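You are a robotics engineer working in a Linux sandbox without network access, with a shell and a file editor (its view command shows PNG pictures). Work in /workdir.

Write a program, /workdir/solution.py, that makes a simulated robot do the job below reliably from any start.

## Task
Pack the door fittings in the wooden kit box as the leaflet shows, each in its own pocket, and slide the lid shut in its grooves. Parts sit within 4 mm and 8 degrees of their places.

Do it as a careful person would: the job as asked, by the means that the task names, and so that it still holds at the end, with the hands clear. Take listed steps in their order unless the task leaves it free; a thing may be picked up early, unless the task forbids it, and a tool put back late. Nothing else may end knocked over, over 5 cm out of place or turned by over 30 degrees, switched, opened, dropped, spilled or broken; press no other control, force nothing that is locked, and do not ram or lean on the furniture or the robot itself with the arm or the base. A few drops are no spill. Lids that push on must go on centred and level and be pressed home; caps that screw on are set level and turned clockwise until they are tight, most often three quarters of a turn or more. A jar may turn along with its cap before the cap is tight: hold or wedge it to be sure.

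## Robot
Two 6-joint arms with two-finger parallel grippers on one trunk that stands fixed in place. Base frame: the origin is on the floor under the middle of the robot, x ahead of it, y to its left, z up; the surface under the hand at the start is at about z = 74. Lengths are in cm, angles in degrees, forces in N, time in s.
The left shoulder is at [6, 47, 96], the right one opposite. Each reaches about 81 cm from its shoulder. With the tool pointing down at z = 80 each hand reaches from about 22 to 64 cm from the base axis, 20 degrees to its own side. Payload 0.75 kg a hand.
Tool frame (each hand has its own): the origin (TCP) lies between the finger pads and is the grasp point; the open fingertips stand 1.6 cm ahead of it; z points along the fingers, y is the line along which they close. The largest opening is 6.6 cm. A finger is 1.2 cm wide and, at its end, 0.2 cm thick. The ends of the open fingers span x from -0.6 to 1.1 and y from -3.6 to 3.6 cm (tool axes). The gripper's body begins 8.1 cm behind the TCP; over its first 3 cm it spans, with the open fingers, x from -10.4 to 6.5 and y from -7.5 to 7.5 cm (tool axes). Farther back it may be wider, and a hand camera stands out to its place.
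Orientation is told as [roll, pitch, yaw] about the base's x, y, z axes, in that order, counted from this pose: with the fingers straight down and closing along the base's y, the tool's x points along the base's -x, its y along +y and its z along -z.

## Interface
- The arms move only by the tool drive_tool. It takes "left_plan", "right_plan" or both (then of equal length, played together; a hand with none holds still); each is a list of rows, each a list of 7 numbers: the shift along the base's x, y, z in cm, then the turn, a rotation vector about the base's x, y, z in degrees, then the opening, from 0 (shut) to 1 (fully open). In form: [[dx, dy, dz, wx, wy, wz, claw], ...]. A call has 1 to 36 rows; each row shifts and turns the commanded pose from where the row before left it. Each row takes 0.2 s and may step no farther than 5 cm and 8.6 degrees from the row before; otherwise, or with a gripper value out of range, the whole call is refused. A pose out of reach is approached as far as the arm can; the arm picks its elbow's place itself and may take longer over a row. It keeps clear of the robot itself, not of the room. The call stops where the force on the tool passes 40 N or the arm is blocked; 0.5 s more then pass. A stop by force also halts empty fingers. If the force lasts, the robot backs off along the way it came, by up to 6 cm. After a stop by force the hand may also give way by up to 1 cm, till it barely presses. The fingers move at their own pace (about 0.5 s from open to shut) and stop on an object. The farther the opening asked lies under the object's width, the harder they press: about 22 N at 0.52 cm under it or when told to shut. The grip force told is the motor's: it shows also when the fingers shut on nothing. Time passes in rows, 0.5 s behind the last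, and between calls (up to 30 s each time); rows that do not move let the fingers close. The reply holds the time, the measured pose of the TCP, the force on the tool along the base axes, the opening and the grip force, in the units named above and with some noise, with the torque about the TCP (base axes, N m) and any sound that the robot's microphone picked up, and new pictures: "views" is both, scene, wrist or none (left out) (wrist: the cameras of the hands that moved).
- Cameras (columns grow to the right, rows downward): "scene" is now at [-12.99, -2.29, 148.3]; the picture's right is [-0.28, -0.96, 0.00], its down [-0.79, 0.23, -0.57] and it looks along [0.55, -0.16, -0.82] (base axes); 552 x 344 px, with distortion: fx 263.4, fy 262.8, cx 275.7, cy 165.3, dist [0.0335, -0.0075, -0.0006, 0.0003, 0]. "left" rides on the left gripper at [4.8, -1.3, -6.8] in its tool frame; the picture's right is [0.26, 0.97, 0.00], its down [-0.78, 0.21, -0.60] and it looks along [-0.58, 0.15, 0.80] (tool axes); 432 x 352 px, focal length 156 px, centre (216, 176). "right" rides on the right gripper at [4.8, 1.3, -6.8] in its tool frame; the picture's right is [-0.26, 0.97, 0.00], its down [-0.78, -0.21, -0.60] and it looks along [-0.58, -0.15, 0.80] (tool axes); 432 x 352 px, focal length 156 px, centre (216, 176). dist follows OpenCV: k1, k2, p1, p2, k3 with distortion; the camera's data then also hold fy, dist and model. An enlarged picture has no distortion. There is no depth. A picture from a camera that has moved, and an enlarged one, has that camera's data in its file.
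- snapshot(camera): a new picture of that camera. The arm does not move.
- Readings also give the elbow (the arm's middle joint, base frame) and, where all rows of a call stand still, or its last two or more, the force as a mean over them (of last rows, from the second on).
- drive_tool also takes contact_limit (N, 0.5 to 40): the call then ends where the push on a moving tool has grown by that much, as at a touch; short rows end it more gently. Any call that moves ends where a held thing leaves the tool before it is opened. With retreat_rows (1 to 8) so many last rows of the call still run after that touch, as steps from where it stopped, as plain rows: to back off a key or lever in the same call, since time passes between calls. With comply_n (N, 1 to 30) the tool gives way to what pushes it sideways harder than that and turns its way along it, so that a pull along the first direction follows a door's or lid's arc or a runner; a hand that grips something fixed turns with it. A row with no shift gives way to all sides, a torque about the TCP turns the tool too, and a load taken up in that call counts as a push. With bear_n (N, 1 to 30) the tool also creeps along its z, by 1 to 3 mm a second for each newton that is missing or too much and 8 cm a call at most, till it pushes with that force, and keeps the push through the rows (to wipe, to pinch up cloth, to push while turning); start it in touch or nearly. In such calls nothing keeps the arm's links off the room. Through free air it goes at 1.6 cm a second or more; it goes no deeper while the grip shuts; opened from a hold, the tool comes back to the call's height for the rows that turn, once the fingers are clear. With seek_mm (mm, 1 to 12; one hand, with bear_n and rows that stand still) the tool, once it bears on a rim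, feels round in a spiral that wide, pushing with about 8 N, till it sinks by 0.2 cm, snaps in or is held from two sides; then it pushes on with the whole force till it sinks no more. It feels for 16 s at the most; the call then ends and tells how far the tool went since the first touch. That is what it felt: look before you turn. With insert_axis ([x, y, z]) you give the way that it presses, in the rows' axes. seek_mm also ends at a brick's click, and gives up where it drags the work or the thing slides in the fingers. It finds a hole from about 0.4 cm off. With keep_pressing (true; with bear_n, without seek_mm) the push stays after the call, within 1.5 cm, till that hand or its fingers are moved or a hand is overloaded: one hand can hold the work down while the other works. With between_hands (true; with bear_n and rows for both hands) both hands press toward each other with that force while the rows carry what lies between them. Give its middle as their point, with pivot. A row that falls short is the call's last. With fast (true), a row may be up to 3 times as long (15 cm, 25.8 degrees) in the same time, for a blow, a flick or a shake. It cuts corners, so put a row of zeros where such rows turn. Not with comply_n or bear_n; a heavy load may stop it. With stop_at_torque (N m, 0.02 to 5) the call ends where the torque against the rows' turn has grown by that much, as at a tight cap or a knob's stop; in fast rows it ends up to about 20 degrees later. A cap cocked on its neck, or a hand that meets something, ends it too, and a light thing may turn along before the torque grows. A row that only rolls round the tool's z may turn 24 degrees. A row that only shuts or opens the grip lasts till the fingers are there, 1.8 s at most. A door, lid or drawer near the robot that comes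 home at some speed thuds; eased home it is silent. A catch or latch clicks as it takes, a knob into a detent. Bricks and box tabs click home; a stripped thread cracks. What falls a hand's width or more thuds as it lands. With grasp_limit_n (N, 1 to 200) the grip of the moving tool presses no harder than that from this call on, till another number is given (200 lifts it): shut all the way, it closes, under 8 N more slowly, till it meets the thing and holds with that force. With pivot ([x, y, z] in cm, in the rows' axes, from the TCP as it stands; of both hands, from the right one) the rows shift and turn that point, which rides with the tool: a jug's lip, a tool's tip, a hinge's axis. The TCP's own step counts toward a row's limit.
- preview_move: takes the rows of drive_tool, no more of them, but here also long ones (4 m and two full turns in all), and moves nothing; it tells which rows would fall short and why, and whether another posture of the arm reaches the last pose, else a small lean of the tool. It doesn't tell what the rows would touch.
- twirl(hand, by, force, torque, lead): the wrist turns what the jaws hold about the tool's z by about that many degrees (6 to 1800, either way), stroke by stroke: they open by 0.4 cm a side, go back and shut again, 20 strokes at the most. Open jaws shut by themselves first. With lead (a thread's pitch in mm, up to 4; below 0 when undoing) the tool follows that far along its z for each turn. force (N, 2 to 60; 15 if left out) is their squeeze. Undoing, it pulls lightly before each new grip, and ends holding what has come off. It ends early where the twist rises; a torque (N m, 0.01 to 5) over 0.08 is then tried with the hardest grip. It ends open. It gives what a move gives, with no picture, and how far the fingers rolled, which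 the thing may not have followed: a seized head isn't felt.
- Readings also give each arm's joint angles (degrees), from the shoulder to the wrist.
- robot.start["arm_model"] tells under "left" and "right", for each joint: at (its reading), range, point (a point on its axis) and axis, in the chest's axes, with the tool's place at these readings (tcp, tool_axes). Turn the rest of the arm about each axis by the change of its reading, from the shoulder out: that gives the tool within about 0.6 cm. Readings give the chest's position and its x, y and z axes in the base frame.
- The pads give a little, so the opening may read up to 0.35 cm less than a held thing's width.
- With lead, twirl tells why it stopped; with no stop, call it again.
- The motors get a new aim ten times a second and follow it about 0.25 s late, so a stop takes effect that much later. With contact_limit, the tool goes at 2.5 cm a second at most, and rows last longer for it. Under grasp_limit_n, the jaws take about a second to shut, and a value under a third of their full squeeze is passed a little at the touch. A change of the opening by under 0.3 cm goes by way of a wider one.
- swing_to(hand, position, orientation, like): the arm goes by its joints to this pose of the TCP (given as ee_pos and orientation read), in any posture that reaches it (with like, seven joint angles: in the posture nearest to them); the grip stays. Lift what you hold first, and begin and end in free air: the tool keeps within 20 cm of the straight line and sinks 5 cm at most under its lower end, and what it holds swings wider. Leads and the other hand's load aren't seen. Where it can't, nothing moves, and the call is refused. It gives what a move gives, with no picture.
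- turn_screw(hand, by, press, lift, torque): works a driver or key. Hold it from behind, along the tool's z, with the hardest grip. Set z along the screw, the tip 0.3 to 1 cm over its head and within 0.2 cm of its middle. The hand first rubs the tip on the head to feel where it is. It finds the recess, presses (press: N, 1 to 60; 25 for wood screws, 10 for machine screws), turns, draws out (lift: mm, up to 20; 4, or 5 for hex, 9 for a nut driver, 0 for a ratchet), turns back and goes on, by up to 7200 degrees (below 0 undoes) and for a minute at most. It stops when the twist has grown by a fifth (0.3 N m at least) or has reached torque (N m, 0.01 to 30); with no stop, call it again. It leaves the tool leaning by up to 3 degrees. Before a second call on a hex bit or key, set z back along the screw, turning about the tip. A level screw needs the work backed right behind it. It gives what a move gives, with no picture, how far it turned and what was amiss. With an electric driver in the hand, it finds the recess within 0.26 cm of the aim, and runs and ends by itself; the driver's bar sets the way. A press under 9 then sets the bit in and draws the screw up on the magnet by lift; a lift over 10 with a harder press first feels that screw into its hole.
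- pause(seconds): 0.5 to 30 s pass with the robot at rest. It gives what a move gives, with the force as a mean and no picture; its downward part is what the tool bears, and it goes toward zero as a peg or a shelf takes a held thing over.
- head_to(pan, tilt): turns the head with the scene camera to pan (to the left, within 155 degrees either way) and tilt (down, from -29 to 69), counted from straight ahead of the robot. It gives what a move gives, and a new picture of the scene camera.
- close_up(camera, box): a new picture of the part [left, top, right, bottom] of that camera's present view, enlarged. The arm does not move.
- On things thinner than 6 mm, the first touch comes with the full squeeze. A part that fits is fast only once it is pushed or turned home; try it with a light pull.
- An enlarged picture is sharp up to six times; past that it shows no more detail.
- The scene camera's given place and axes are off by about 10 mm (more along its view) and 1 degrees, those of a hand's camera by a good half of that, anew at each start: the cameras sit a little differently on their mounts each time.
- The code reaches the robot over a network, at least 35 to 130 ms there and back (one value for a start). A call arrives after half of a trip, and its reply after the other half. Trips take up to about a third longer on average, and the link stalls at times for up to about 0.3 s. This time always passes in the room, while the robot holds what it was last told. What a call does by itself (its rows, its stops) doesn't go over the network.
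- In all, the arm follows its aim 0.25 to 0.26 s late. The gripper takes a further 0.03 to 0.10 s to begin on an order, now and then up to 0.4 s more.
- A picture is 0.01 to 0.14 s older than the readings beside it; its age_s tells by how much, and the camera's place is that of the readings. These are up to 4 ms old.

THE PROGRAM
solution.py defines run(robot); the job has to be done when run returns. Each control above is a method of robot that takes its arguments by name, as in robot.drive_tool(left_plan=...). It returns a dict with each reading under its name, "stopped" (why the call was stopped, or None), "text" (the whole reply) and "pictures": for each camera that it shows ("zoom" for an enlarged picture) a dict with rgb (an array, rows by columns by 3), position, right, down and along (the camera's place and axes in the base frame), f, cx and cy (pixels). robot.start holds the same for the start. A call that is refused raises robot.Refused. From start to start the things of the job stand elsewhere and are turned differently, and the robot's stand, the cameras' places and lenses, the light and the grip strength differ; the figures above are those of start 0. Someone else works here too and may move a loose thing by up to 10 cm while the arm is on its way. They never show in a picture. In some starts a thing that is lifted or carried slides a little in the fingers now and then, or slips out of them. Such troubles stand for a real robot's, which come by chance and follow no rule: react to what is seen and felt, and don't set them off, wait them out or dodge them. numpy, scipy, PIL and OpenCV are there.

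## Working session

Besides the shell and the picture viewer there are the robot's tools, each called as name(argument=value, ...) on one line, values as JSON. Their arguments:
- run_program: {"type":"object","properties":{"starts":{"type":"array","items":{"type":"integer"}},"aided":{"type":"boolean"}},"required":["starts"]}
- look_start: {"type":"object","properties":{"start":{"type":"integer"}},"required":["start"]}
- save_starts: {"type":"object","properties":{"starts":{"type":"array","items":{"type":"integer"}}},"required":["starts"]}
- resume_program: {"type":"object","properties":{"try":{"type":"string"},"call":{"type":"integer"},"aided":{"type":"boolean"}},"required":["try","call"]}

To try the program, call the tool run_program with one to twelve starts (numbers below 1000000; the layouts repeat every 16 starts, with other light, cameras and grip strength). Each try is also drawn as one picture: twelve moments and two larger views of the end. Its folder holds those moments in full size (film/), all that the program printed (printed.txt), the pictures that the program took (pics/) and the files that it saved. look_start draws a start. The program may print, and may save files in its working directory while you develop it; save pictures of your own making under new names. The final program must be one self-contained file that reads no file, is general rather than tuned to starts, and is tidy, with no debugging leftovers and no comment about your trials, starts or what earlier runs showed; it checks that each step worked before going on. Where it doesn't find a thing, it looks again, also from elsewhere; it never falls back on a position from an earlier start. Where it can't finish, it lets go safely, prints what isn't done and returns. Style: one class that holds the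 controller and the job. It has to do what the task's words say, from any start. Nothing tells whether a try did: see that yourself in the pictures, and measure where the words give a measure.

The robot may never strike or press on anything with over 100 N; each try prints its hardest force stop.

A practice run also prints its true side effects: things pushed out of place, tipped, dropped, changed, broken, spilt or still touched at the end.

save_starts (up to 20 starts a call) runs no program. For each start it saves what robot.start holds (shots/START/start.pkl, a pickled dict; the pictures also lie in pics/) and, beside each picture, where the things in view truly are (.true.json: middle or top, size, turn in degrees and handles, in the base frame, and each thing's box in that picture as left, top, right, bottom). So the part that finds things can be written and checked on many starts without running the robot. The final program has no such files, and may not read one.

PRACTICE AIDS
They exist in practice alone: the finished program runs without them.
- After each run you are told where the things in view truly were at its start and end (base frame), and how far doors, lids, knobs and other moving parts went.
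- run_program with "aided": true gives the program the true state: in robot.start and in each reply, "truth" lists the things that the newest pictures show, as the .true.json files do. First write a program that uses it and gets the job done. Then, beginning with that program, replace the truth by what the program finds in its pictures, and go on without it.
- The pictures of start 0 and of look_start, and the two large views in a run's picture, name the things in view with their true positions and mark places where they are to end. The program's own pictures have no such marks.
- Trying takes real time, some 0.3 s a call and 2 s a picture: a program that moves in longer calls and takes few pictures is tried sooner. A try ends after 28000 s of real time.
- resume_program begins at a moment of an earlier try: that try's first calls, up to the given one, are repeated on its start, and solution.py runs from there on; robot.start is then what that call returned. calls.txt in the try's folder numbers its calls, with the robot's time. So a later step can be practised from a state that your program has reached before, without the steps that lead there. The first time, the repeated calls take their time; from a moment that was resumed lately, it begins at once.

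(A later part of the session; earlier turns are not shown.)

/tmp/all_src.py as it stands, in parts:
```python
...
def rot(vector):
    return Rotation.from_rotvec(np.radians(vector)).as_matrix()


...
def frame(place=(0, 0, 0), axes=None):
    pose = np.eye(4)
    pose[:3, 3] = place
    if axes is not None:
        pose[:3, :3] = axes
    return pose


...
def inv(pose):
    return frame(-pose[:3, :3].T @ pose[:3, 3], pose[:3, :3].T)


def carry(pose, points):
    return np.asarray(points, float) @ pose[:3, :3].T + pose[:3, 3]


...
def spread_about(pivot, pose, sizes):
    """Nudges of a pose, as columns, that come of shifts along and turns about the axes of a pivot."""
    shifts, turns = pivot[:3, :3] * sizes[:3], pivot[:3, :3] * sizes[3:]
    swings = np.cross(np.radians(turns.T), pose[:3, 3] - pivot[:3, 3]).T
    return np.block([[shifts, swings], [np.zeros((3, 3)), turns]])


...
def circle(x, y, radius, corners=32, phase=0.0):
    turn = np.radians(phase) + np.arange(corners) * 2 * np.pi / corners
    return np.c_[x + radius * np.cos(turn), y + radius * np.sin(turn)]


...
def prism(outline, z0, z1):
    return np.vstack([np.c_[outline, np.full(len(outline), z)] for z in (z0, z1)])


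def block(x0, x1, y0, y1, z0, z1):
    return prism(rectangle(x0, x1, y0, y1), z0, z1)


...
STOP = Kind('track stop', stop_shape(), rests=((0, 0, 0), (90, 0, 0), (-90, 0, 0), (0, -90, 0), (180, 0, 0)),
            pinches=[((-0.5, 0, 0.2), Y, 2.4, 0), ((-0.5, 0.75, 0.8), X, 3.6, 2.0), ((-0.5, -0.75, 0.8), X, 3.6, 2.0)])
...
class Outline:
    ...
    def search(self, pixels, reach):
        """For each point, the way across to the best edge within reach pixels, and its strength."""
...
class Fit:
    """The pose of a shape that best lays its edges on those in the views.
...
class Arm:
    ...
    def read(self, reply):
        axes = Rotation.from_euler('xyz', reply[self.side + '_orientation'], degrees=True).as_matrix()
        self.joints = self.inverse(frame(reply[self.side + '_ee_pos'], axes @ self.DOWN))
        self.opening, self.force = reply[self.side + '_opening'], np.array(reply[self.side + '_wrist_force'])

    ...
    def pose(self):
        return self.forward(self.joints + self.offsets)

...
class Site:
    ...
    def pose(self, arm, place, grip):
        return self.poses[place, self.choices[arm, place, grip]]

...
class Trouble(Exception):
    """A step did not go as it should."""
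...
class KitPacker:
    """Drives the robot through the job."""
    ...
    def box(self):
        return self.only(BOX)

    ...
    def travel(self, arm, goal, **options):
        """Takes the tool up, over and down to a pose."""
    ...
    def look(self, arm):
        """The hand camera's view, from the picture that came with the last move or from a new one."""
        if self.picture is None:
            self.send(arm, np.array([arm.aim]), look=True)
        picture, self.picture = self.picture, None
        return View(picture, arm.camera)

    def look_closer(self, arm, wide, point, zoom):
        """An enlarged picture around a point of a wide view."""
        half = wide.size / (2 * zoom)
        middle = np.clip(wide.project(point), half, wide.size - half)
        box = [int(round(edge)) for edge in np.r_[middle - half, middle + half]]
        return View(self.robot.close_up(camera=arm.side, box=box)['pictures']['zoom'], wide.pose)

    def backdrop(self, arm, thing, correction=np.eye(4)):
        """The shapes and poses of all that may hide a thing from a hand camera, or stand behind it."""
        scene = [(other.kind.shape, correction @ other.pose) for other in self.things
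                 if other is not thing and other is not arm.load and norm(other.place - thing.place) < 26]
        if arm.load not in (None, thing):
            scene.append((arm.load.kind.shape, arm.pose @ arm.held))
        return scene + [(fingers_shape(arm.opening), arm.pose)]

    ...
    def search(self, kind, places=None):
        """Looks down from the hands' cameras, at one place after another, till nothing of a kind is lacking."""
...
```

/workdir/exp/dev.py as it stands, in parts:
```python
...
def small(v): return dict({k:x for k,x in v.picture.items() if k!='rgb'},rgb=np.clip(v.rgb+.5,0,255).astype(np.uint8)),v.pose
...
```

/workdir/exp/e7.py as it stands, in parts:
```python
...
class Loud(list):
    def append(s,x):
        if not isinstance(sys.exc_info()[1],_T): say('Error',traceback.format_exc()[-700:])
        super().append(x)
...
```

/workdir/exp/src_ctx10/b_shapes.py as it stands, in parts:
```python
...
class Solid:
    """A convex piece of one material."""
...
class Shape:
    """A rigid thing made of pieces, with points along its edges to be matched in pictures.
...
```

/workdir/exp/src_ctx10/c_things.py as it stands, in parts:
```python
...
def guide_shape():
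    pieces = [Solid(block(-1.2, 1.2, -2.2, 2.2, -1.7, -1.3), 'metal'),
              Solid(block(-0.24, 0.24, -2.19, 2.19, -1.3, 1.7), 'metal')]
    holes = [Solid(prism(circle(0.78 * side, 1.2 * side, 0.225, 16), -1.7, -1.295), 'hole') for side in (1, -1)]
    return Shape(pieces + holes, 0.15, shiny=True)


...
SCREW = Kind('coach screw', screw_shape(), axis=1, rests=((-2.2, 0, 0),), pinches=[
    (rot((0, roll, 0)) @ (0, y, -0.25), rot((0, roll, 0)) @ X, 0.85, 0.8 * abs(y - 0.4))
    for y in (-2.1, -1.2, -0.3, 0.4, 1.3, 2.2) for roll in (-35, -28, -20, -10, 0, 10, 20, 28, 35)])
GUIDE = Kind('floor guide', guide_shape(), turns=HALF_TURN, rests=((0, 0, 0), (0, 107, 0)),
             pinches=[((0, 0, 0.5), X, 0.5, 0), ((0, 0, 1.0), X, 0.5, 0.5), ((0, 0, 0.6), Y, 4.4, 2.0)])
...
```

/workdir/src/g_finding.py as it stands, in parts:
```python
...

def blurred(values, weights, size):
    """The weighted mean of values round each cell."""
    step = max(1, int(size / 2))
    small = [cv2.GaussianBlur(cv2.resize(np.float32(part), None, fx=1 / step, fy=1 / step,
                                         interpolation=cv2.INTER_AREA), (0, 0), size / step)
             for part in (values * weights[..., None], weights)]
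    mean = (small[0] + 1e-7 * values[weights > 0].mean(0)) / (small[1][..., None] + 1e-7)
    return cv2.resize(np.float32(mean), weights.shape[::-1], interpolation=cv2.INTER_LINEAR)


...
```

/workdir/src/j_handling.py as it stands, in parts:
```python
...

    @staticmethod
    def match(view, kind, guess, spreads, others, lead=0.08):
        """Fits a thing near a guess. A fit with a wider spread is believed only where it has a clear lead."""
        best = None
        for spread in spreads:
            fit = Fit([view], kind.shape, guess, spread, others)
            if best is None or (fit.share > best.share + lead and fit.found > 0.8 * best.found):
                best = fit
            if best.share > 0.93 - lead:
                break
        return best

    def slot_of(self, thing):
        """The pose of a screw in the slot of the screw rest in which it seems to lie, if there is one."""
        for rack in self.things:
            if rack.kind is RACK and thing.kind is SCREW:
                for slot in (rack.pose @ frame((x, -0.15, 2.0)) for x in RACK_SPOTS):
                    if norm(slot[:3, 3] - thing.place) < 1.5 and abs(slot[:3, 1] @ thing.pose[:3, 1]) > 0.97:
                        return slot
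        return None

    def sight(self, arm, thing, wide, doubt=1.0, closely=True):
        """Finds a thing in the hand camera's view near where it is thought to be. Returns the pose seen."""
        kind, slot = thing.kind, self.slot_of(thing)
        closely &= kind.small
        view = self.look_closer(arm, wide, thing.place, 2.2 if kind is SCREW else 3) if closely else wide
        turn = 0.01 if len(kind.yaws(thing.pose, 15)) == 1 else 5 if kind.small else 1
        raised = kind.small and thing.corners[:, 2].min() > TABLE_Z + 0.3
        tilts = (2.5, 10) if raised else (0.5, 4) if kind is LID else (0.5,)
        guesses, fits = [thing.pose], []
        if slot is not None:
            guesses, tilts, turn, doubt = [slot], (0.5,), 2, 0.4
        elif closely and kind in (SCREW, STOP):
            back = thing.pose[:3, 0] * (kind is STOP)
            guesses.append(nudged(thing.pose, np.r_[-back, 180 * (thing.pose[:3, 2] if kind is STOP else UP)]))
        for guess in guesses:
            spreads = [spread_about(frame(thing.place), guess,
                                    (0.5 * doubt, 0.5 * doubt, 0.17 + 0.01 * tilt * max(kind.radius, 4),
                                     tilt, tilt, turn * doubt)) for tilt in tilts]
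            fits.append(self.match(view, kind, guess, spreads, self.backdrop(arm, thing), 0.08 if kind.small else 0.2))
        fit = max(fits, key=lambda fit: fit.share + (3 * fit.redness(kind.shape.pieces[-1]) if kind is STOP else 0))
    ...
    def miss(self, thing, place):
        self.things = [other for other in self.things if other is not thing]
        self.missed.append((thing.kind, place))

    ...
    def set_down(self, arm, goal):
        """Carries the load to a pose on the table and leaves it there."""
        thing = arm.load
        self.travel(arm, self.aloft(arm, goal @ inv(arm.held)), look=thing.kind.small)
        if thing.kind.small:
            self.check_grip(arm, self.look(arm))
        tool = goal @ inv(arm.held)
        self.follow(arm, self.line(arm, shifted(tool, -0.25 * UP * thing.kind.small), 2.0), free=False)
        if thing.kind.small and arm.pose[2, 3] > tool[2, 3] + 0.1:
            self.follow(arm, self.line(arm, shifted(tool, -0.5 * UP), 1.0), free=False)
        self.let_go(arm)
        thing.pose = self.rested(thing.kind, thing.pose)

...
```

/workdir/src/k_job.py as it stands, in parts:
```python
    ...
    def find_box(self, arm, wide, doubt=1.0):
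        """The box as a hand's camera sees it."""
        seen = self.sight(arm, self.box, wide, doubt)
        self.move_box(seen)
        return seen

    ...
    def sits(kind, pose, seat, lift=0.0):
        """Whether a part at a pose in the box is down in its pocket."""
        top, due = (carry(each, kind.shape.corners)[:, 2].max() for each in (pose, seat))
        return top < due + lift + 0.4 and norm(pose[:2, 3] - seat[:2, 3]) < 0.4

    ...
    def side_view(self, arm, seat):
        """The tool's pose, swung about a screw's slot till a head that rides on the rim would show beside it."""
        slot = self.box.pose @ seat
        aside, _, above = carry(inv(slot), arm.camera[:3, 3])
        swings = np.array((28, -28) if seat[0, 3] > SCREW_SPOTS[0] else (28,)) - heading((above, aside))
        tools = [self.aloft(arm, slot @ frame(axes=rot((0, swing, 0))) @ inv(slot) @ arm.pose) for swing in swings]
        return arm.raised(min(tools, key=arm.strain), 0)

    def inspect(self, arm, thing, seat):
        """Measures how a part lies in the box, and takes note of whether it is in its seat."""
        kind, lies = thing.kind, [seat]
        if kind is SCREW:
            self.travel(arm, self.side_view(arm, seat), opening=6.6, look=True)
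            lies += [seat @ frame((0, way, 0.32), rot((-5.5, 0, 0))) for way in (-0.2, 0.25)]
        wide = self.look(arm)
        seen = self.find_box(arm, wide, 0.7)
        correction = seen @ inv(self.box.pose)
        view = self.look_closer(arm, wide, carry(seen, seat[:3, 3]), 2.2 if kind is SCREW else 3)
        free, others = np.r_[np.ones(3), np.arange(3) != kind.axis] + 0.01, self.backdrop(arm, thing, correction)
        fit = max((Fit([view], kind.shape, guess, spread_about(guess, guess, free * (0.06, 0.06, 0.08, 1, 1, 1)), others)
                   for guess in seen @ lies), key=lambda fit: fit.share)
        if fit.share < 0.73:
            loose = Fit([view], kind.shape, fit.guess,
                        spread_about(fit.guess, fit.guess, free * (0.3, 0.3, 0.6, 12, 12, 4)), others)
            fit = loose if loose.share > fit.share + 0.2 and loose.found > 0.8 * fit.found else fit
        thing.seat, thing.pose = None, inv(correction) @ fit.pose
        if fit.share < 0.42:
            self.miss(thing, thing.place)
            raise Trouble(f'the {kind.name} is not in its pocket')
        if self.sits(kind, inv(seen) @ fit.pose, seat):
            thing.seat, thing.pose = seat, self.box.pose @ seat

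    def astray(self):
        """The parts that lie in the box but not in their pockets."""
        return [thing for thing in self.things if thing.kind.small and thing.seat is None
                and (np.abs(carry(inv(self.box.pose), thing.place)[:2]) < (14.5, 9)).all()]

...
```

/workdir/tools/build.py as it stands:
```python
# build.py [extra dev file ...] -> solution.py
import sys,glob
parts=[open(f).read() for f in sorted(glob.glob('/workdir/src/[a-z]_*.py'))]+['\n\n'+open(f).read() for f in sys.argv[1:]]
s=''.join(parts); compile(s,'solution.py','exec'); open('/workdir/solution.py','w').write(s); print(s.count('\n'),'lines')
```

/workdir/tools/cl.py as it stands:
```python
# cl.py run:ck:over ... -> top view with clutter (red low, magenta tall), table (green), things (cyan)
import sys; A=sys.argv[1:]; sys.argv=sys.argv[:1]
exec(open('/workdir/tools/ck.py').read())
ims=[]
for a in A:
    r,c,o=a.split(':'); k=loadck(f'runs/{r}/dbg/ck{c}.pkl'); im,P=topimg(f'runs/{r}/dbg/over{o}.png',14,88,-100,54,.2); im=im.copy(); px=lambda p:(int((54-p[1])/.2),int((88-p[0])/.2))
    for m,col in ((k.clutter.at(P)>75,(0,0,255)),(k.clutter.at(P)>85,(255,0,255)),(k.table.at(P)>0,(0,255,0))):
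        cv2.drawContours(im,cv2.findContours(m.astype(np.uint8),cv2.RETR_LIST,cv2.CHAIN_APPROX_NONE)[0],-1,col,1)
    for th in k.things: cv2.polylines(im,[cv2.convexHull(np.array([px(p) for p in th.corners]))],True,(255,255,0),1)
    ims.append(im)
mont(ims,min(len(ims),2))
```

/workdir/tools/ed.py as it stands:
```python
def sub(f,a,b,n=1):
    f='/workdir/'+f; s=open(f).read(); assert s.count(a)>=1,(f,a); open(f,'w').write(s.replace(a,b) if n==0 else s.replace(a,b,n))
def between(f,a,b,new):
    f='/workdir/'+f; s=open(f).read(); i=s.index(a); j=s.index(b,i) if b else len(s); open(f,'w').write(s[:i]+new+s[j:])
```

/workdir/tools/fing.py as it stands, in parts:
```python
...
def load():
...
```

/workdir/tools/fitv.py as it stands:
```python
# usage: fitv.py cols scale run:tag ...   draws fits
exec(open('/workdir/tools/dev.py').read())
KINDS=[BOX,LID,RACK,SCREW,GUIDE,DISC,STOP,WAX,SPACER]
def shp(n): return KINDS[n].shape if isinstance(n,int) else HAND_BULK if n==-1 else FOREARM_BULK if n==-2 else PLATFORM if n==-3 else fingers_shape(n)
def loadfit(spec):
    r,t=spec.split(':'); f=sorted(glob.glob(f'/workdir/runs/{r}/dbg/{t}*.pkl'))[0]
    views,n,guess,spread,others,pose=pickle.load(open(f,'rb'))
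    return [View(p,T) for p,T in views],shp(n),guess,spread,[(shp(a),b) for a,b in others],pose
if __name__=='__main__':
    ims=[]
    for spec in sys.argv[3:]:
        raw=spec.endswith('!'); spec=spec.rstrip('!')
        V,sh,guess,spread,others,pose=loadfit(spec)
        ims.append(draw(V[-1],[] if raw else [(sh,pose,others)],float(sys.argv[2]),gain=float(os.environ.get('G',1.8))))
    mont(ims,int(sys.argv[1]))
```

```bash
cd /workdir; cat > /tmp/s.py <<'EOF'
import pickle,numpy as np,sys
np.set_printoptions(suppress=True,precision=2,linewidth=200)
L=pickle.load(open('/workdir/runs/031_start39/dbg/log.pkl','rb'))
for n,name,kw,r in L[65:73]:
    if name=='drive_tool':
        P=np.array(kw.get('left_plan',kw.get('right_plan')))
        print(n,len(P),r['t'],r['left_ee_pos'],r['left_orientation'],r['left_opening'],r['left_finger_force'],[ (t['centre'],t['yaw']) for t in r.get('truth') or [] if 'screw' in t['name'] and 'rest' not in t['name']])
        if n==69: print(P[:14]); print(r['text'][:600])
EOF
python3 /tmp/s.py; ls runs/031_start39/pics | head -80 | tail -30 | tr '\n' ' '; grep -h "left the tool; the" runs/0{26,28,29,30,31}_*/out.txt | grep STOP | wc -l; grep -l "left the tool; the" runs/0{26,28,29,30,31}_*/out.txt
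```

```text
66 11 224.8 [43.28, 42.15, 75.92] [20.4, 1.4, 3.4] 1.71 0.1 [([63.4, 30.8, 74.6], 143.0), ([52.2, 41.4, 74.6], 82.0), ([40.6, 29.7, 74.6], 175.0), ([42.4, 42.8, 74.6], -86.0)]
67 2 225.8 [43.29, 42.13, 75.87] [20.4, 1.1, 3.4] 1.65 0.0 [([63.4, 30.8, 74.6], 143.0), ([52.2, 41.4, 74.6], 82.0), ([40.6, 29.7, 74.6], 175.0), ([42.4, 42.8, 74.6], -86.0)]
68 2 226.9 [43.48, 42.15, 75.84] [20.2, 0.6, 3.1] 0.78 33.4 [([63.4, 30.8, 74.6], 143.0), ([52.2, 41.4, 74.6], 82.0), ([40.6, 29.7, 74.6], 175.0), ([42.6, 42.8, 74.6], -86.0)]
69 17 229.3 [43.75, 40.38, 83.26] [20.2, 0.2, 4.0] 0.0 23.9 [([63.4, 30.8, 74.6], 143.0), ([52.2, 41.4, 74.6], 82.0), ([40.6, 29.7, 74.6], 175.0), ([31.6, 79.2, 3.5], -6.0)]
[[ 0.42 -0.06  1.89 -0.43 -1.34 -0.25  0.  ]
 [ 0.2  -0.03  2.53 -0.04 -0.41  0.05  0.  ]
 [-0.1   0.06  2.76  0.1  -0.01  0.06  0.  ]
 [-0.05  0.03  1.24  0.04 -0.    0.03  0.  ]
 [-0.02  0.01  0.56  0.02 -0.    0.01  0.  ]
 [-0.    0.    0.13  0.   -0.    0.    0.  ]
 [-0.29 -1.49 -1.35  0.55  1.66  0.11  0.  ]
 [-0.   -3.1   0.04 -0.14 -0.42 -0.14  0.  ]
 [-0.39 -3.93  0.05 -0.18 -0.46 -0.22  0.  ]
 [-0.83 -3.94  0.04 -0.18 -0.39 -0.26  0.  ]
 [-1.27 -3.89  0.04 -0.17 -0.33 -0.31  0.  ]
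 [-1.71 -3.8   0.03 -0.14 -0.26 -0.36  0.  ]
 [-2.14 -3.65  0.03 -0.1  -0.21 -0.42  0.  ]
 [-2.55 -3.45  0.02 -0.05 -0.16 -0.48  0.  ]]
t: 229.3
left_ee_pos: [43.75, 40.38, 83.26]
left_orientation: [20.2, 0.2, 4.0]
left_wrist_force: [11.6, -4.9, -3.5]
left_torque: [0.09, 0.28, 0.15]
left_opening: 0.0
left_finger_force: 23.9
left_joint angles: [19.4, 23.6, 0.0, 105.9, -21.2, 60.7, 35.4]
left_elbow: [22.48, 41.2, 121.1]
right_ee_pos: [-3.96, -86.32, 102.84]
right_orientation: [2.1, -0.3, -106.4]
right_wrist_force: [2.1, 3.8, -3.0]
right_torque: [-0.3, 0.09, -0.01]
right_opening: 2.32
right_finger_force: 0.1
right_joint angles: [-105.2, 8.9, 0.0, 84.7, 2.1, 86.0, 1.0]
right_elbow: [3.19, -57.21, 124.71]
left joints allow a turn a
70 2 230.3 [43.74, 40.38, 84.19] [19.8, -0.1, 3.7] 0.0 24.0 [([63.4, 30.8, 74.6], 143.0), ([52.2, 41.4, 74.6], 82.0), ([40.6, 29.7, 74.6], 175.0), ([31.8, 77.7, 0.6], -5.0)]
71 1 231.2 [43.78, 40.39, 84.29] [19.9, -0.3, 3.7] 0.0 23.8 [([63.4, 30.8, 74.6], 143.0), ([52.2, 41.4, 74.6], 82.0), ([40.6, 29.7, 74.6], 175.0), ([31.8, 77.7, 0.6], -5.0)]
72 9 234.0 [40.71, 41.29, 89.9] [1.6, -1.0, -9.7] 6.58 0.1 [([63.4, 30.8, 74.6], 143.0), ([52.2, 41.4, 74.6], 82.0), ([40.6, 29.7, 74.6], 175.0), ([31.8, 77.7, 0.6], -5.0)]
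73 10 237.2 [20.31, 48.54, 105.83] [1.2, -0.9, 4.8] 6.58 0.0 [([63.4, 30.8, 74.6], 143.0), ([52.2, 41.4, 74.6], 82.0), ([40.6, 29.7, 74.6], 175.0), ([31.8, 77.7, 0.6], -5.0)]
038_zoom.json 038_zoom.png 039_scene.json 039_scene.png 040_zoom.json 040_zoom.png 041_zoom.json 041_zoom.png 042_zoom.json 042_zoom.png 043_zoom.json 043_zoom.png 044_right.json 044_right.png 046_zoom.json 046_zoom.png 050_right.json 050_right.png 052_zoom.json 052_zoom.png 056_right.json 056_right.png 067_left.json 067_left.png 074_left.json 074_left.png 076_scene.json 076_scene.png 077_zoom.json 077_zoom.png 12
runs/026_start9/out.txt
runs/028_start1/out.txt
runs/028_start18/out.txt
runs/029_start15/out.txt
runs/029_start22/out.txt
runs/030_start26/out.txt
runs/030_start29/out.txt
runs/031_start39/out.txt
```

```bash
cd /workdir; python3 tools/cl.py 031_start39:78:78
```

```text
(no output)
```

View /tmp/a.png

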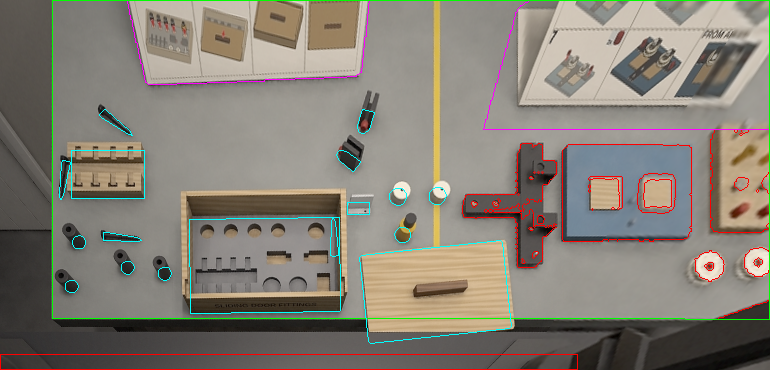

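```bash
cd /workdir; cat > /tmp/s.py <<'EOF'
import pickle,numpy as np,sys,glob,re
np.set_printoptions(suppress=True,precision=2,linewidth=200)
ops={}
for f in sorted(glob.glob('/workdir/runs/02[6-9]_*/out.txt')+glob.glob('/workdir/runs/03*_*/out.txt')):
    g=None; L=None
    for l in open(f):
        m=re.search(r'\[(\d+) \d+\]   grip (.*) at (\[.*?\]) (\w+) cost (\S+) tilt (\d+) final (\w+) op (\S+)->(\S+) held-plan (.*)',l)
        if m: g=m; ops.setdefault(m.group(2),[]).append(float(m.group(9)))
        m=re.search(r'\[(\d+) \d+\]   STOP stopped in row (\d+).*left the tool',l)
        if m:
            try: L=L or pickle.load(open(f[:-7]+'dbg/log.pkl','rb'))
            except: continue
            r=[x for x in L if x[0]==int(m.group(1))][0][3]; r0=[x for x in L if x[0]==int(g.group(1))][0][3]; s=g.group(4)
            print(f.split('/')[-2],'grip@',g.group(1),'slip@',m.group(1),'row',m.group(2),g.group(2),g.group(3),'tilt',g.group(6),'op',g.group(9),'F',r0[s+'_finger_force'],'at',np.array(r[s+'_ee_pos']).round(),g.group(10)[:20])
for k,v in ops.items(): print(k,len(v),np.percentile(v,[0,2,10,50,90,100]))
EOF
python3 /tmp/s.py; python3 tools/fitv.py 2 1.2 031_start39:065_255 031_start39:065_255!
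```

```text
026_start9 grip@ 249 slip@ 250 row 11 wall spacer [45.35 37.57 75.91] tilt 20 op 2.52 F 33.7 at [45. 36. 87.] [-0.07  0.   -0.11  
028_start1 grip@ 266 slip@ 267 row 9 track stop [ 60.48 -38.19  75.8 ] tilt 0 op 2.34 F 30.0 at [ 61. -37.  86.] [-0.04  0.   -0.04  
028_start18 grip@ 36 slip@ 37 row 9 wall spacer [38.97  4.04 75.91] tilt 0 op 2.52 F 31.9 at [39.  5. 86.] [-0.05  0.   -0.06  
029_start15 grip@ 394 slip@ 395 row 10 wall spacer [36.55 20.85 75.91] tilt 19 op 2.54 F 32.9 at [38. 20. 85.] [-0.02  0.    0.02  
029_start22 grip@ 93 slip@ 94 row 14 coach screw [28.28 20.95 74.59] tilt 2 op 0.78 F 32.7 at [29. 17. 84.] [-0.17  0.   -0.05  
030_start26 grip@ 59 slip@ 60 row 10 coach screw [34.67 34.43 74.59] tilt 20 op 0.8 F 24.7 at [36. 29. 83.] [0.01 0.   0.23 0.  
030_start29 grip@ 56 slip@ 57 row 8 floor guide [ 41.08 -17.33  75.7 ] tilt 0 op 0.55 F 21.5 at [ 41. -18.  86.] [ 0.06  0.   -0.02  
030_start29 grip@ 129 slip@ 132 row 15 coach screw [30.89 16.47 76.87] tilt 20 op 0.72 F 21.8 at [31. 16. 78.] [-0.03  0.   -0.07 -
030_start29 grip@ 421 slip@ 422 row 9 wax pot [ 28.63 -20.76  76.3 ] tilt 0 op 1.95 F 21.7 at [ 30. -20.  87.] [-0.19  0.   -0.03  
030_start29 grip@ 494 slip@ 495 row 10 wall spacer [32.28 26.67 75.91] tilt 0 op 2.55 F 22.5 at [35. 22. 85.] [0.11 0.   0.03 0.  
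030_start29 grip@ 600 slip@ 601 row 8 coach screw [42.22 29.94 74.59] tilt 2 op 0.8 F 22.1 at [45. 28. 84.] [0.13 0.   0.03 0.  
031_start39 grip@ 68 slip@ 69 row 9 coach screw [42.29 42.61 74.59] tilt 20 op 0.78 F 33.4 at [44. 40. 83.] [ 0.12  0.    0.13 -
wall spacer 157 [2.46 2.46 2.47 2.52 2.54 2.55]
coach screw 240 [0.72 0.77 0.78 0.8  0.82 1.01]
track stop 104 [2.33 2.34 2.34 2.36 2.38 3.57]
lid 78 [1.52 1.52 1.53 1.54 1.56 1.56]
box 98 [0.86 0.86 0.86 0.88 0.88 0.9 ]
floor guide 52 [0.51 0.51 0.51 0.53 0.55 0.55]
anti-jump disc 93 [3.18 3.19 3.2  3.24 3.29 3.31]
wax pot 52 [1.9  1.91 1.91 1.96 2.95 2.97]
```

View /tmp/a.png

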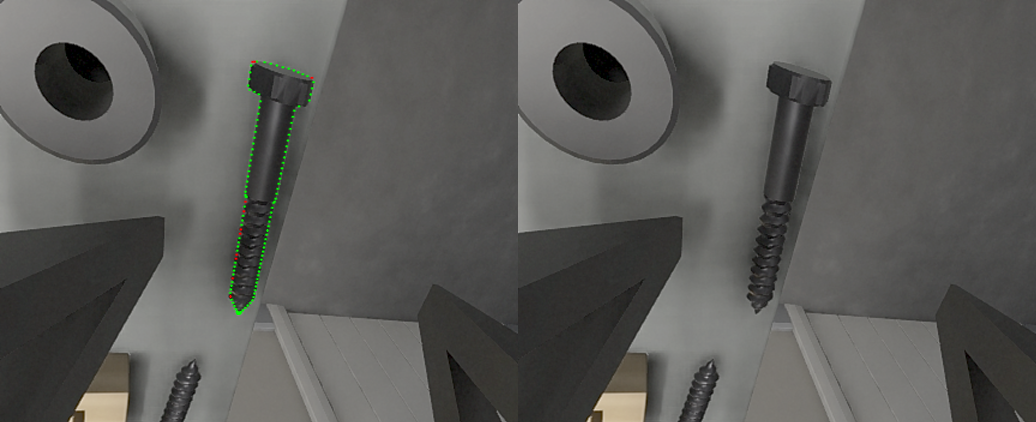

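```bash
cd /workdir; grep -E "^\[(15[2-9]|16[0-6]) " runs/031_start54/out.txt | grep -v " fit " | cut -c1-200; python3 - <<'EOF'
import pickle,numpy as np
np.set_printoptions(suppress=True,precision=2,linewidth=200)
L=pickle.load(open('/workdir/runs/031_start54/dbg/log.pkl','rb'))
for n,name,kw,r in L[156:162]:
    if name=='drive_tool':
        P=np.array(kw.get('left_plan',kw.get('right_plan')))
        print(n,len(P),P[:,:6].sum(0),P[-1,6],r['left_ee_pos'],r['left_orientation'],r['left_opening'],r['left_wrist_force'])
EOF
echo; grep -E "^\[(1[5-9][0-9]|20[0-9]) " runs/031_start44/out.txt | grep -vE " fit |search|stock" | cut -c1-170; echo; grep -E "^\[(19[0-9]|20[0-9]|21[0-9]) " runs/031_start47/out.txt | grep -vE "search|box" | cut -c1-170
```

```text
[155 401]   settle miss(tool) [-0.09  0.05  0.07] [ 0.24 -0.27 -0.05]
[156 402]   grip coach screw at [52.5  34.97 74.59] left cost 15.6 tilt 20 final False op 1.6->0.83 held-plan [-0.06  0.    0.14 -0.   -0.18 -0.  ]
[161 411]   STOP stopped in row 2 (left hand): the force on the tool passed its limit at 50 N (the readings are from after the stop); the commanded pose is now the measured one
[162 413]   set_down [28.88 29.88 74.59] 150
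[165 421]   settle miss(tool) [ 0.15 -0.12 -0.02] [ 0.15 -0.09 -0.14]
[166 422]   grip coach screw at [28.96 29.83 74.59] left cost 1.5 tilt 2 final True op 2.5->0.81 held-plan [ 0.13  0.   -0.05  0.   -0.08  0.  ]
[166 422] SPOIL 3
157 18 [-25.61  -2.5    7.49  -2.05   2.15  59.76] 0.0 [29.43, 32.73, 84.08] [12.3, 18.0, 63.2] 0.81 [12.1, -2.9, -5.1]
159 8 [-0.58  0.13 -9.36  1.1   1.24  0.34] 0.0 [29.31, 32.74, 76.03] [11.9, 17.5, 63.9] 0.81 [3.2, 3.0, 24.9]
160 3 [ 0.62 -0.23 -0.11 -0.29 -0.79  0.  ] 0.0 [29.4, 32.6, 76.03] [11.7, 17.6, 64.2] 0.81 [-12.8, 6.7, 28.9]
161 2 [ 0.08  0.01  1.1  -0.45 -0.53  0.65] 0.2363636363636364 [29.32, 32.62, 76.02] [11.9, 17.7, 64.2] 1.45 [-1.1, -0.5, -0.9]
162 6 [ 0.34 -0.04  8.62 -0.18 -1.13 -0.04] 0.2363636363636364 [29.23, 32.72, 83.91] [12.5, 17.5, 64.3] 1.54 [-2.4, -0.3, -9.1]

[151 392]   sits True [-0.   -0.08 -0.03] 0
[151 392]   inspect coach screw seated True TRUE [ 0.06 -0.07  0.  ] yaw 0 tilt 0
[151 392] CK 151 pack
[151 392] TROUBLE there is no way to grip the coach screw in ['persist', 'pack', 'pack', 'take']
[155 403] TROUBLE there is no way to touch the coach screw in ['g', 'drag', 'g', 'plan_drag']
[164 416]   recover 
[164 416] CK 164 pack
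[164 416] TROUBLE there is no way to grip the coach screw in ['persist', 'pack', 'pack', 'take']
[168 431]   plan_drag [65.56 10.69 76.47] tilt 42 way [-3.9  -2.25  0.  ]
[171 440]   settle miss(tool) [ 0.16 -0.01  0.1 ] [ 0.18  0.1  -0.1 ]
[173 445]   drag coach screw [67.8  11.84 74.59]
[173 445]   free_up coach screw [67.8  11.84 74.59]
[180 456]   recover 
[180 456] CK 180 pack
[180 456] TROUBLE there is no way to grip the coach screw in ['persist', 'pack', 'pack', 'take']
[184 471]   plan_drag [65.52  9.6  76.47] tilt 43 way [-3.9  -2.25  0.  ]
[187 480]   settle miss(tool) [0.25 0.01 0.09] [ 0.07  0.38 -0.22]
[189 485]   drag coach screw [67.63 10.87 74.59]
[189 485]   free_up coach screw [67.63 10.87 74.59]
[196 496]   recover 
[196 496] CK 196 pack
[200 514]   settle miss(tool) [0.06 0.36 0.14] [0.28 0.38 0.11]
[201 515]   grip coach screw at [64.15  8.83 74.59] left cost 22.0 tilt 35 final False op 1.7->0.77 held-plan [0.08 0.   0.13 0.   0.09 0.  ]
[207 526]   set_down [41.88 19.62 74.59] -120

[190 456]     fit 190_340_guide 0.56 113 [ 0.02 -0.01  0.03 -0.21 -0.06 -0.28]
[190 456]     fit 190_341_guide 0.60 121 [ 0.05 -0.    0.08 -0.41  0.97 -0.4 ]
[192 459]     fit 192_343_guide 0.53 83 [ 0.01  0.01  0.01 -0.02  0.08 -0.25]
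[192 459]     fit 192_344_guide 0.52 82 [ 0.    0.01  0.   -0.03 -0.07 -0.4 ]
[195 463]   sink guide True 3 hover [-0.04 -0.04] end [-0.04  0.01  0.07 -0.03 -0.36 -0.07] rim 1.35 lift 0.0 [1.01, 0.4] Fz 10.9 tilt 0
[197 463]     fit 197_346_guide 0.56 77 [ 0.   -0.    0.01 -0.07 -0.4  -0.23]
[197 463]     fit 197_347_guide 0.58 80 [-0.01  0.    0.01 -0.25 -1.37 -0.36]
[197 463]   sits True [ 0.01 -0.04  0.05] 0
[201 469]     fit 201_349_guide 0.34 47 [-0.03 -0.01  0.04 -0.06  0.47 -0.14]
[201 469]     fit 201_350_guide 0.43 56 [-0.09 -0.   -0.21 -0.89  0.89  0.45]
[201 469] TROUBLE the floor guide is not in its pocket in ['pack', 'pack', 'g', 'inspect']
[210 485]   recover 
[210 485] CK 210 pack
[213 499]     fit 213_379_guide 0.43 62 [-0.    0.01  0.2  -0.63  0.43  1.14]
[213 499]     fit 213_380_guide 0.49 74 [ 0.01 -0.01  0.38 -0.23 -1.31  1.18]
[214 503]   settle miss(tool) [-0.01  0.01 -0.06] [-0.12  0.36 -0.42]
[215 504]   grip floor guide at [ 30.3  -17.23  76.5 ] right cost 1.5 tilt 0 final True op 1.8->0.53 held-plan [-0.02  0.   -0.08  0.   -0.36  0.  ]
[217 506]     fit 217_382_guide 0.60 121 [ 0.02  0.01 -0.01  0.05  0.31 -0.49]
[217 506]     fit 217_383_guide 0.60 120 [ 0.02  0.02 -0.01  0.1   0.57 -0.63]
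[219 509]     fit 219_385_guide 0.57 96 [-0.   -0.    0.01 -0.01 -0.18 -0.08]
[219 509]     fit 219_386_guide 0.54 88 [-0.01 -0.   -0.01  0.05 -0.66 -0.23]
```

```bash
cd /workdir; cat > /tmp/s.py <<'EOF'
import re,glob,numpy as np
S={};C={}
for f in sorted(glob.glob('/workdir/runs/02[6-9]_*/out.txt')+glob.glob('/workdir/runs/03*_*/out.txt')):
    L=open(f).read().split('\n')
    for i,l in enumerate(L):
        m=re.search(r'\[(\d+) \d+\]   inspect (.*) seated (\w+) TRUE \[(.*)\] yaw',l) or re.search(r'\[(\d+) \d+\] TROUBLE the (.*) is not in its pocket',l)
        if m and 'screw' not in m.group(2):
            sh=[float(x.split()[4]) for x in L[max(i-4,0):i] if x.startswith(f'[{m.group(1)} ') and ' fit ' in x and '_box' not in x]
            if sh: S.setdefault(m.group(2),[]).append(sh[0])
            if 'TROUBLE' in l or m.group(3)=='False' or abs(float(m.group(4).split()[2]))>.2: print(f.split('/')[-2],l[:110],sh)
for k,v in S.items(): print(k,len(v),np.sort(v)[:7],np.median(v))
EOF
python3 /tmp/s.py; python3 tools/fitv.py 2 1.2 031_start47:201_349 031_start47:201_349!
```

```text
031_start44 [260 625]   inspect floor guide seated False TRUE [-0.01 -0.1  -0.05] yaw 0 tilt 0 [0.59, 0.8]
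031_start47 [201 469] TROUBLE the floor guide is not in its pocket in ['pack', 'pack', 'g', 'inspect'] [0.34, 0.43]
floor guide 39 [0.34 0.47 0.49 0.55 0.55 0.57 0.58] 0.67
anti-jump disc 73 [0.86 0.86 0.86 0.88 0.88 0.89 0.89] 0.95
track stop 73 [0.58 0.58 0.63 0.64 0.65 0.66 0.66] 0.84
wax pot 37 [0.74 0.76 0.8  0.81 0.85 0.86 0.87] 0.91
wall spacer 147 [0.52 0.59 0.63 0.63 0.63 0.64 0.64] 0.92
```

View /tmp/a.png

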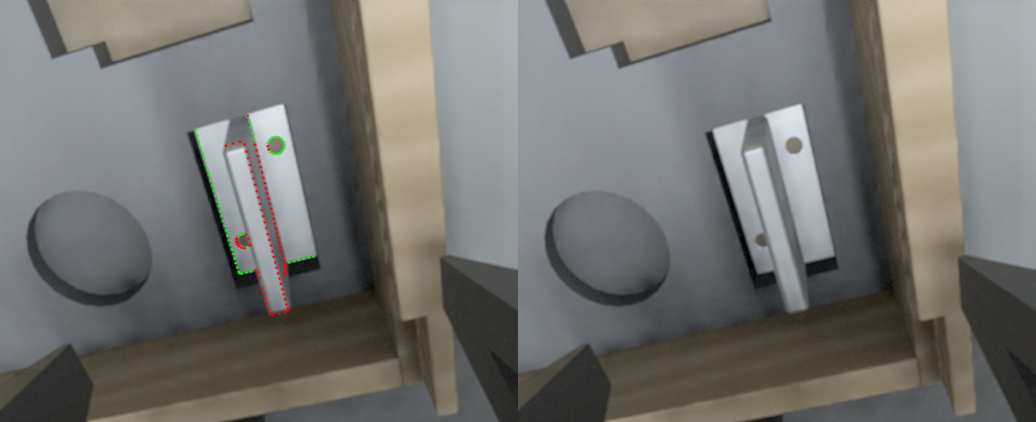

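```bash
cd /workdir; cat src/b_shapes.py | sed -n 1,122p | grep -n -A32 "^class Shape"; cat > /tmp/s.py <<'EOF'
import sys,glob,random
exec(open('/workdir/tools/fitv.py').read().split("if __name__")[0])
random.seed(1); F=[f for f in sorted(glob.glob('/workdir/runs/03[01]_*/dbg/*_guide.pkl'))]; random.shuffle(F)
D=[]
for f in F:
    d=loadfit(f.split('/')[-3]+':'+f.split('/')[-1][:7])
    if d[0][0].focal[0]>300 and d[0][0].focal[0]<600 and len(D)<36: D.append(d)
def mk(w=.24,l=2.19,top=1.7,b=0,bw=1.2,bl=2.2,bt=-1.3,hx=.78,hy=1.2,hr=.225):
    fin=block(-w,w,-l,l,bt,top) if not b else np.vstack([block(-w,w,-l,l,bt,top-b),block(-w+b,w-b,-l+b,l-b,bt,top)])
    return Shape([Solid(block(-bw,bw,-bl,bl,-1.7,bt),'metal'),Solid(fin,'metal')]+[Solid(prism(circle(hx*s,hy*s,hr,16),-1.7,bt+.005),'hole') for s in (1,-1)],.15,shiny=True)
def ev(**kw):
    sh=mk(**kw); r=[Fit(V,sh,pose,spread_about(pose,pose,(.1,.1,.1,1,1,1)),others,sweep=False) for V,_,g,sp,others,pose in D]
    s=np.array([f.share for f in r]); print(kw,np.round([s.mean(),np.percentile(s,10),np.mean([f.found for f in r])],3),flush=True)
for kw in [{},dict(w=.2),dict(w=.28),dict(top=1.62),dict(top=1.78),dict(l=2.12),dict(b=.06),dict(w=.27,b=.08),dict(bt=-1.4),dict(bt=-1.22),dict(hr=.2),dict(hr=.25),dict(hx=.72),dict(hx=.84),dict(hy=1.14),dict(hy=1.26)]: ev(**kw)
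EOF
time python3 /tmp/s.py
```

```text
101:class Shape:
102-    """A rigid thing made of pieces, with points along its edges to be matched in pictures.
103-
104-    The edges of bare pieces are not matched. A shiny thing may look lighter or darker than its ground.
105-    """
106-
107-    def __init__(self, pieces, spacing, bare=(), shiny=False):
108-        self.pieces, self.shiny = list(pieces) + list(bare), shiny
109-        self.points, self.ways = dotted([s for piece in pieces for s in piece.segments], spacing)
110-        self.corners = np.vstack([piece.corners for piece in pieces])
111-
112-
113-def cast(scene, origin, rays):
114-    """What rays from one point meet first in a scene, a list of (shape, pose)."""
115-    depth, look = np.full(len(rays), np.inf), np.tile(LOOKS['table'], (len(rays), 1))
116-    for shape, pose in scene:
117-        own_origin, own_rays = carry(inv(pose), origin), rays @ pose[:3, :3]
118-        for piece in shape.pieces:
119-            reach, seen = piece.cast(own_origin, own_rays, pose[2, :3])
120-            nearer = reach < depth
121-            depth[nearer], look[nearer] = reach[nearer], seen[nearer]
122-    return depth, look
{} [ 0.59  0.48 88.11]
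{'w': 0.2} [ 0.61  0.46 90.61]
{'w': 0.28} [ 0.65  0.55 93.  ]
{'top': 1.62} [ 0.59  0.48 86.64]
{'top': 1.78} [ 0.6   0.48 89.69]
{'l': 2.12} [ 0.59  0.46 89.17]
{'b': 0.06} [ 0.59  0.47 87.36]
{'w': 0.27, 'b': 0.08} [ 0.66  0.56 92.47]
{'bt': -1.4} [ 0.59  0.47 87.28]
{'bt': -1.22} [ 0.59  0.48 85.58]
{'hr': 0.2} [ 0.57  0.45 84.53]
{'hr': 0.25} [ 0.58  0.46 86.58]
{'hx': 0.72} [ 0.56  0.46 81.19]
{'hx': 0.84} [ 0.55  0.45 80.92]
{'hy': 1.14} [ 0.56  0.46 82.11]
{'hy': 1.26} [ 0.57  0.47 83.97]
real	0m40.933s
user	0m37.309s
sys	0m1.605s
```

```bash
cd /workdir; sed -i '$d' /tmp/s.py; cat >> /tmp/s.py <<'EOF'
for kw in [dict(w=.3),dict(w=.32),dict(w=.3,b=.08),dict(w=.3,b=.12),dict(w=.3,b=.12,top=1.75),dict(w=.3,b=.1,l=2.23),dict(w=.33,b=.12),dict(w=.3,b=.1,l=2.14),dict(w=.3,b=.1,bw=1.23),dict(w=.3,b=.1,bw=1.17),dict(w=.3,b=.1,bl=2.24),dict(w=.3,b=.1,bl=2.16)]: ev(**kw)
EOF
time python3 /tmp/s.py
```

```text
{'w': 0.3} [ 0.66  0.57 92.81]
{'w': 0.32} [ 0.62  0.51 84.94]
{'w': 0.3, 'b': 0.08} [ 0.67  0.58 91.5 ]
{'w': 0.3, 'b': 0.12} [ 0.68  0.56 90.92]
{'w': 0.3, 'b': 0.12, 'top': 1.75} [ 0.67  0.57 90.97]
{'w': 0.3, 'b': 0.1, 'l': 2.23} [ 0.67  0.58 91.89]
{'w': 0.33, 'b': 0.12} [ 0.59  0.48 79.78]
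{'w': 0.3, 'b': 0.1, 'l': 2.14} [ 0.69  0.58 95.83]
{'w': 0.3, 'b': 0.1, 'bw': 1.23} [ 0.65  0.54 89.53]
{'w': 0.3, 'b': 0.1, 'bw': 1.17} [ 0.6   0.5  86.14]
{'w': 0.3, 'b': 0.1, 'bl': 2.24} [ 0.66  0.56 89.11]
{'w': 0.3, 'b': 0.1, 'bl': 2.16} [ 0.67  0.58 91.56]
real	0m35.488s
user	0m33.860s
sys	0m1.632s
```

```bash
cd /workdir; cat > /tmp/e.py <<'EOF'
exec(open('/workdir/tools/ed.py').read())
sub('src/c_things.py','''    pieces = [Solid(block(-1.2, 1.2, -2.2, 2.2, -1.7, -1.3), 'metal'),
              Solid(block(-0.24, 0.24, -2.19, 2.19, -1.3, 1.7), 'metal')]
''','''    fin = np.vstack([block(-0.29, 0.29, -2.16, 2.16, -1.3, 1.6), block(-0.19, 0.19, -2.06, 2.06, -1.3, 1.7)])
    pieces = [Solid(block(-1.2, 1.2, -2.2, 2.2, -1.7, -1.3), 'metal'), Solid(fin, 'metal')]
''')
sub('src/g_finding.py','''    mean = (small[0] + 1e-7 * values[weights > 0].mean(0)) / (small[1][..., None] + 1e-7)
''','''    overall = values[weights].mean(0) if weights.any() else values.mean((0, 1))
    mean = (small[0] + 1e-7 * overall) / (small[1][..., None] + 1e-7)
''')
sub('src/g_finding.py','''def blurred(values, weights, size):
    """The weighted mean of values round each cell."""''','''def blurred(values, weights, size):
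    """The mean round each cell of those values whose weight is true."""''')
sub('src/j_handling.py','if thing.kind.small and arm.pose[2, 3] > tool[2, 3] + 0.1:','if thing.kind.small and arm.pose[2, 3] > tool[2, 3] + 0.1 and arm.force[2] < 13:')
between('src/k_job.py','    def inspect(self, arm','    def astray','''    @staticmethod
    def judge_screw(view, due, others, leeway):
        """Fits a screw in its slot, with its head on either rim, and on the foam. Tells if it shows where it is due."""
        fits = []
        for along, up, pitch, sizes in ((0, 0, 0, (0.06, 0.06, 0.08, 1, 0.01, 1)),
                                        (-0.3, 0.32, -5.5, (0.08, 0.25, 0.08, 1, 0.01, 2)),
                                        (0.3, 0.3, -4.5, (0.08, 0.25, 0.08, 1, 0.01, 2)),
                                        (0, 0.62, -2.2, (0.5, 0.5, 0.1, 1.5, 0.01, 5))):
            guess = due @ frame((0, along, up), rot((pitch, 0, 0)))
            fits.append(Fit([view], SCREW.shape, guess, spread_about(guess, guess, sizes), others))
        best = max(fits, key=lambda fit: fit.share)
        eye, ends = carry(inv(due), view.pose[:3, 3]), np.array([(0, -3, 0), (0, 3, 0)])
        rays = carry(inv(due) @ best.pose, ends) - eye
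        misses = np.abs(eye - rays * eye[2] / rays[:, 2:] - ends)
        return best, (misses < leeway * np.array([0.2, 0.27, 1])).all() and best.share < fits[0].share + 0.13 * leeway

    def inspect(self, arm, thing, seat):
        """Measures how a part lies in the box, and takes note of whether it is in its seat."""
        kind = thing.kind
        if kind is SCREW:
            self.travel(arm, self.side_view(arm, seat), opening=6.6, look=True)
        wide = self.look(arm)
        seen = self.find_box(arm, wide, 0.7)
        correction, due = seen @ inv(self.box.pose), seen @ seat
        view = self.look_closer(arm, wide, due[:3, 3], 2.2 if kind is SCREW else 3)
        others = self.backdrop(arm, thing, correction)
        if kind is SCREW:
            fit, seated = self.judge_screw(view, due, others, 1 + 0.15 * max(thing.snags - 1, 0))
        else:
            free = np.r_[np.ones(3), np.arange(3) != kind.axis] + 0.01
            fit = self.match(view, kind, due, [spread_about(due, due, free * sizes) for sizes in (
                (0.06, 0.06, 0.08, 1, 1, 1), (0.3, 0.3, 0.6, 12, 12, 4))], others, lead=0.2)
            seated = self.sits(kind, inv(seen) @ fit.pose, seat)
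        thing.seat, thing.pose = None, inv(correction) @ fit.pose
        if fit.share < (0.3 if kind.shape.shiny else 0.42):
            self.miss(thing, thing.place)
            raise Trouble(f'the {kind.name} is not in its pocket')
        if seated:
            thing.seat, thing.pose = seat, self.box.pose @ seat
        thing.snags += not seated

''')
EOF
python3 /tmp/e.py; cat > /tmp/s.py <<'EOF'
import sys
exec(open('/workdir/tools/fitv.py').read().split("if __name__")[0])
out=pickle.load(open('/tmp/insp.pkl','rb')); n=0
for run,tag,said,true,tilt,res in out:
    V,sh,guess,sp,others,_=loadfit(f'{run}:{tag}'); fit,ok=KitPacker.judge_screw(V[0],guess,others,1)
    if ok==(true[2]>.15): print(run,tag,true,ok,fit.share)
print(len(out),len(GUIDE.grips))
EOF
python3 /tmp/s.py; awk 'length>120' src/*.py; grep -n "blurred(" src/*.py
```

```text
031_start33 140_269_screw [0.1  0.14 0.  ] False 0.6736111111111112
031_start45 211_361_screw [0.   0.14 0.  ] False 0.6864406779661016
55 182
src/g_finding.py:17:def blurred(values, weights, size):
src/g_finding.py:83:            shade = blurred(self.rgb, self.plain & ~self.line, 3.5 / self.cell)
src/i_survey.py:18:                sharp *= blurred(soft, shown, 30) / (blurred(sharp, shown, 30) + 0.1)
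```

```bash
cd /workdir; echo '{}' > dev.json; python3 tools/build.py exp/dev.py exp/e7.py
```

```text
2542 lines
```

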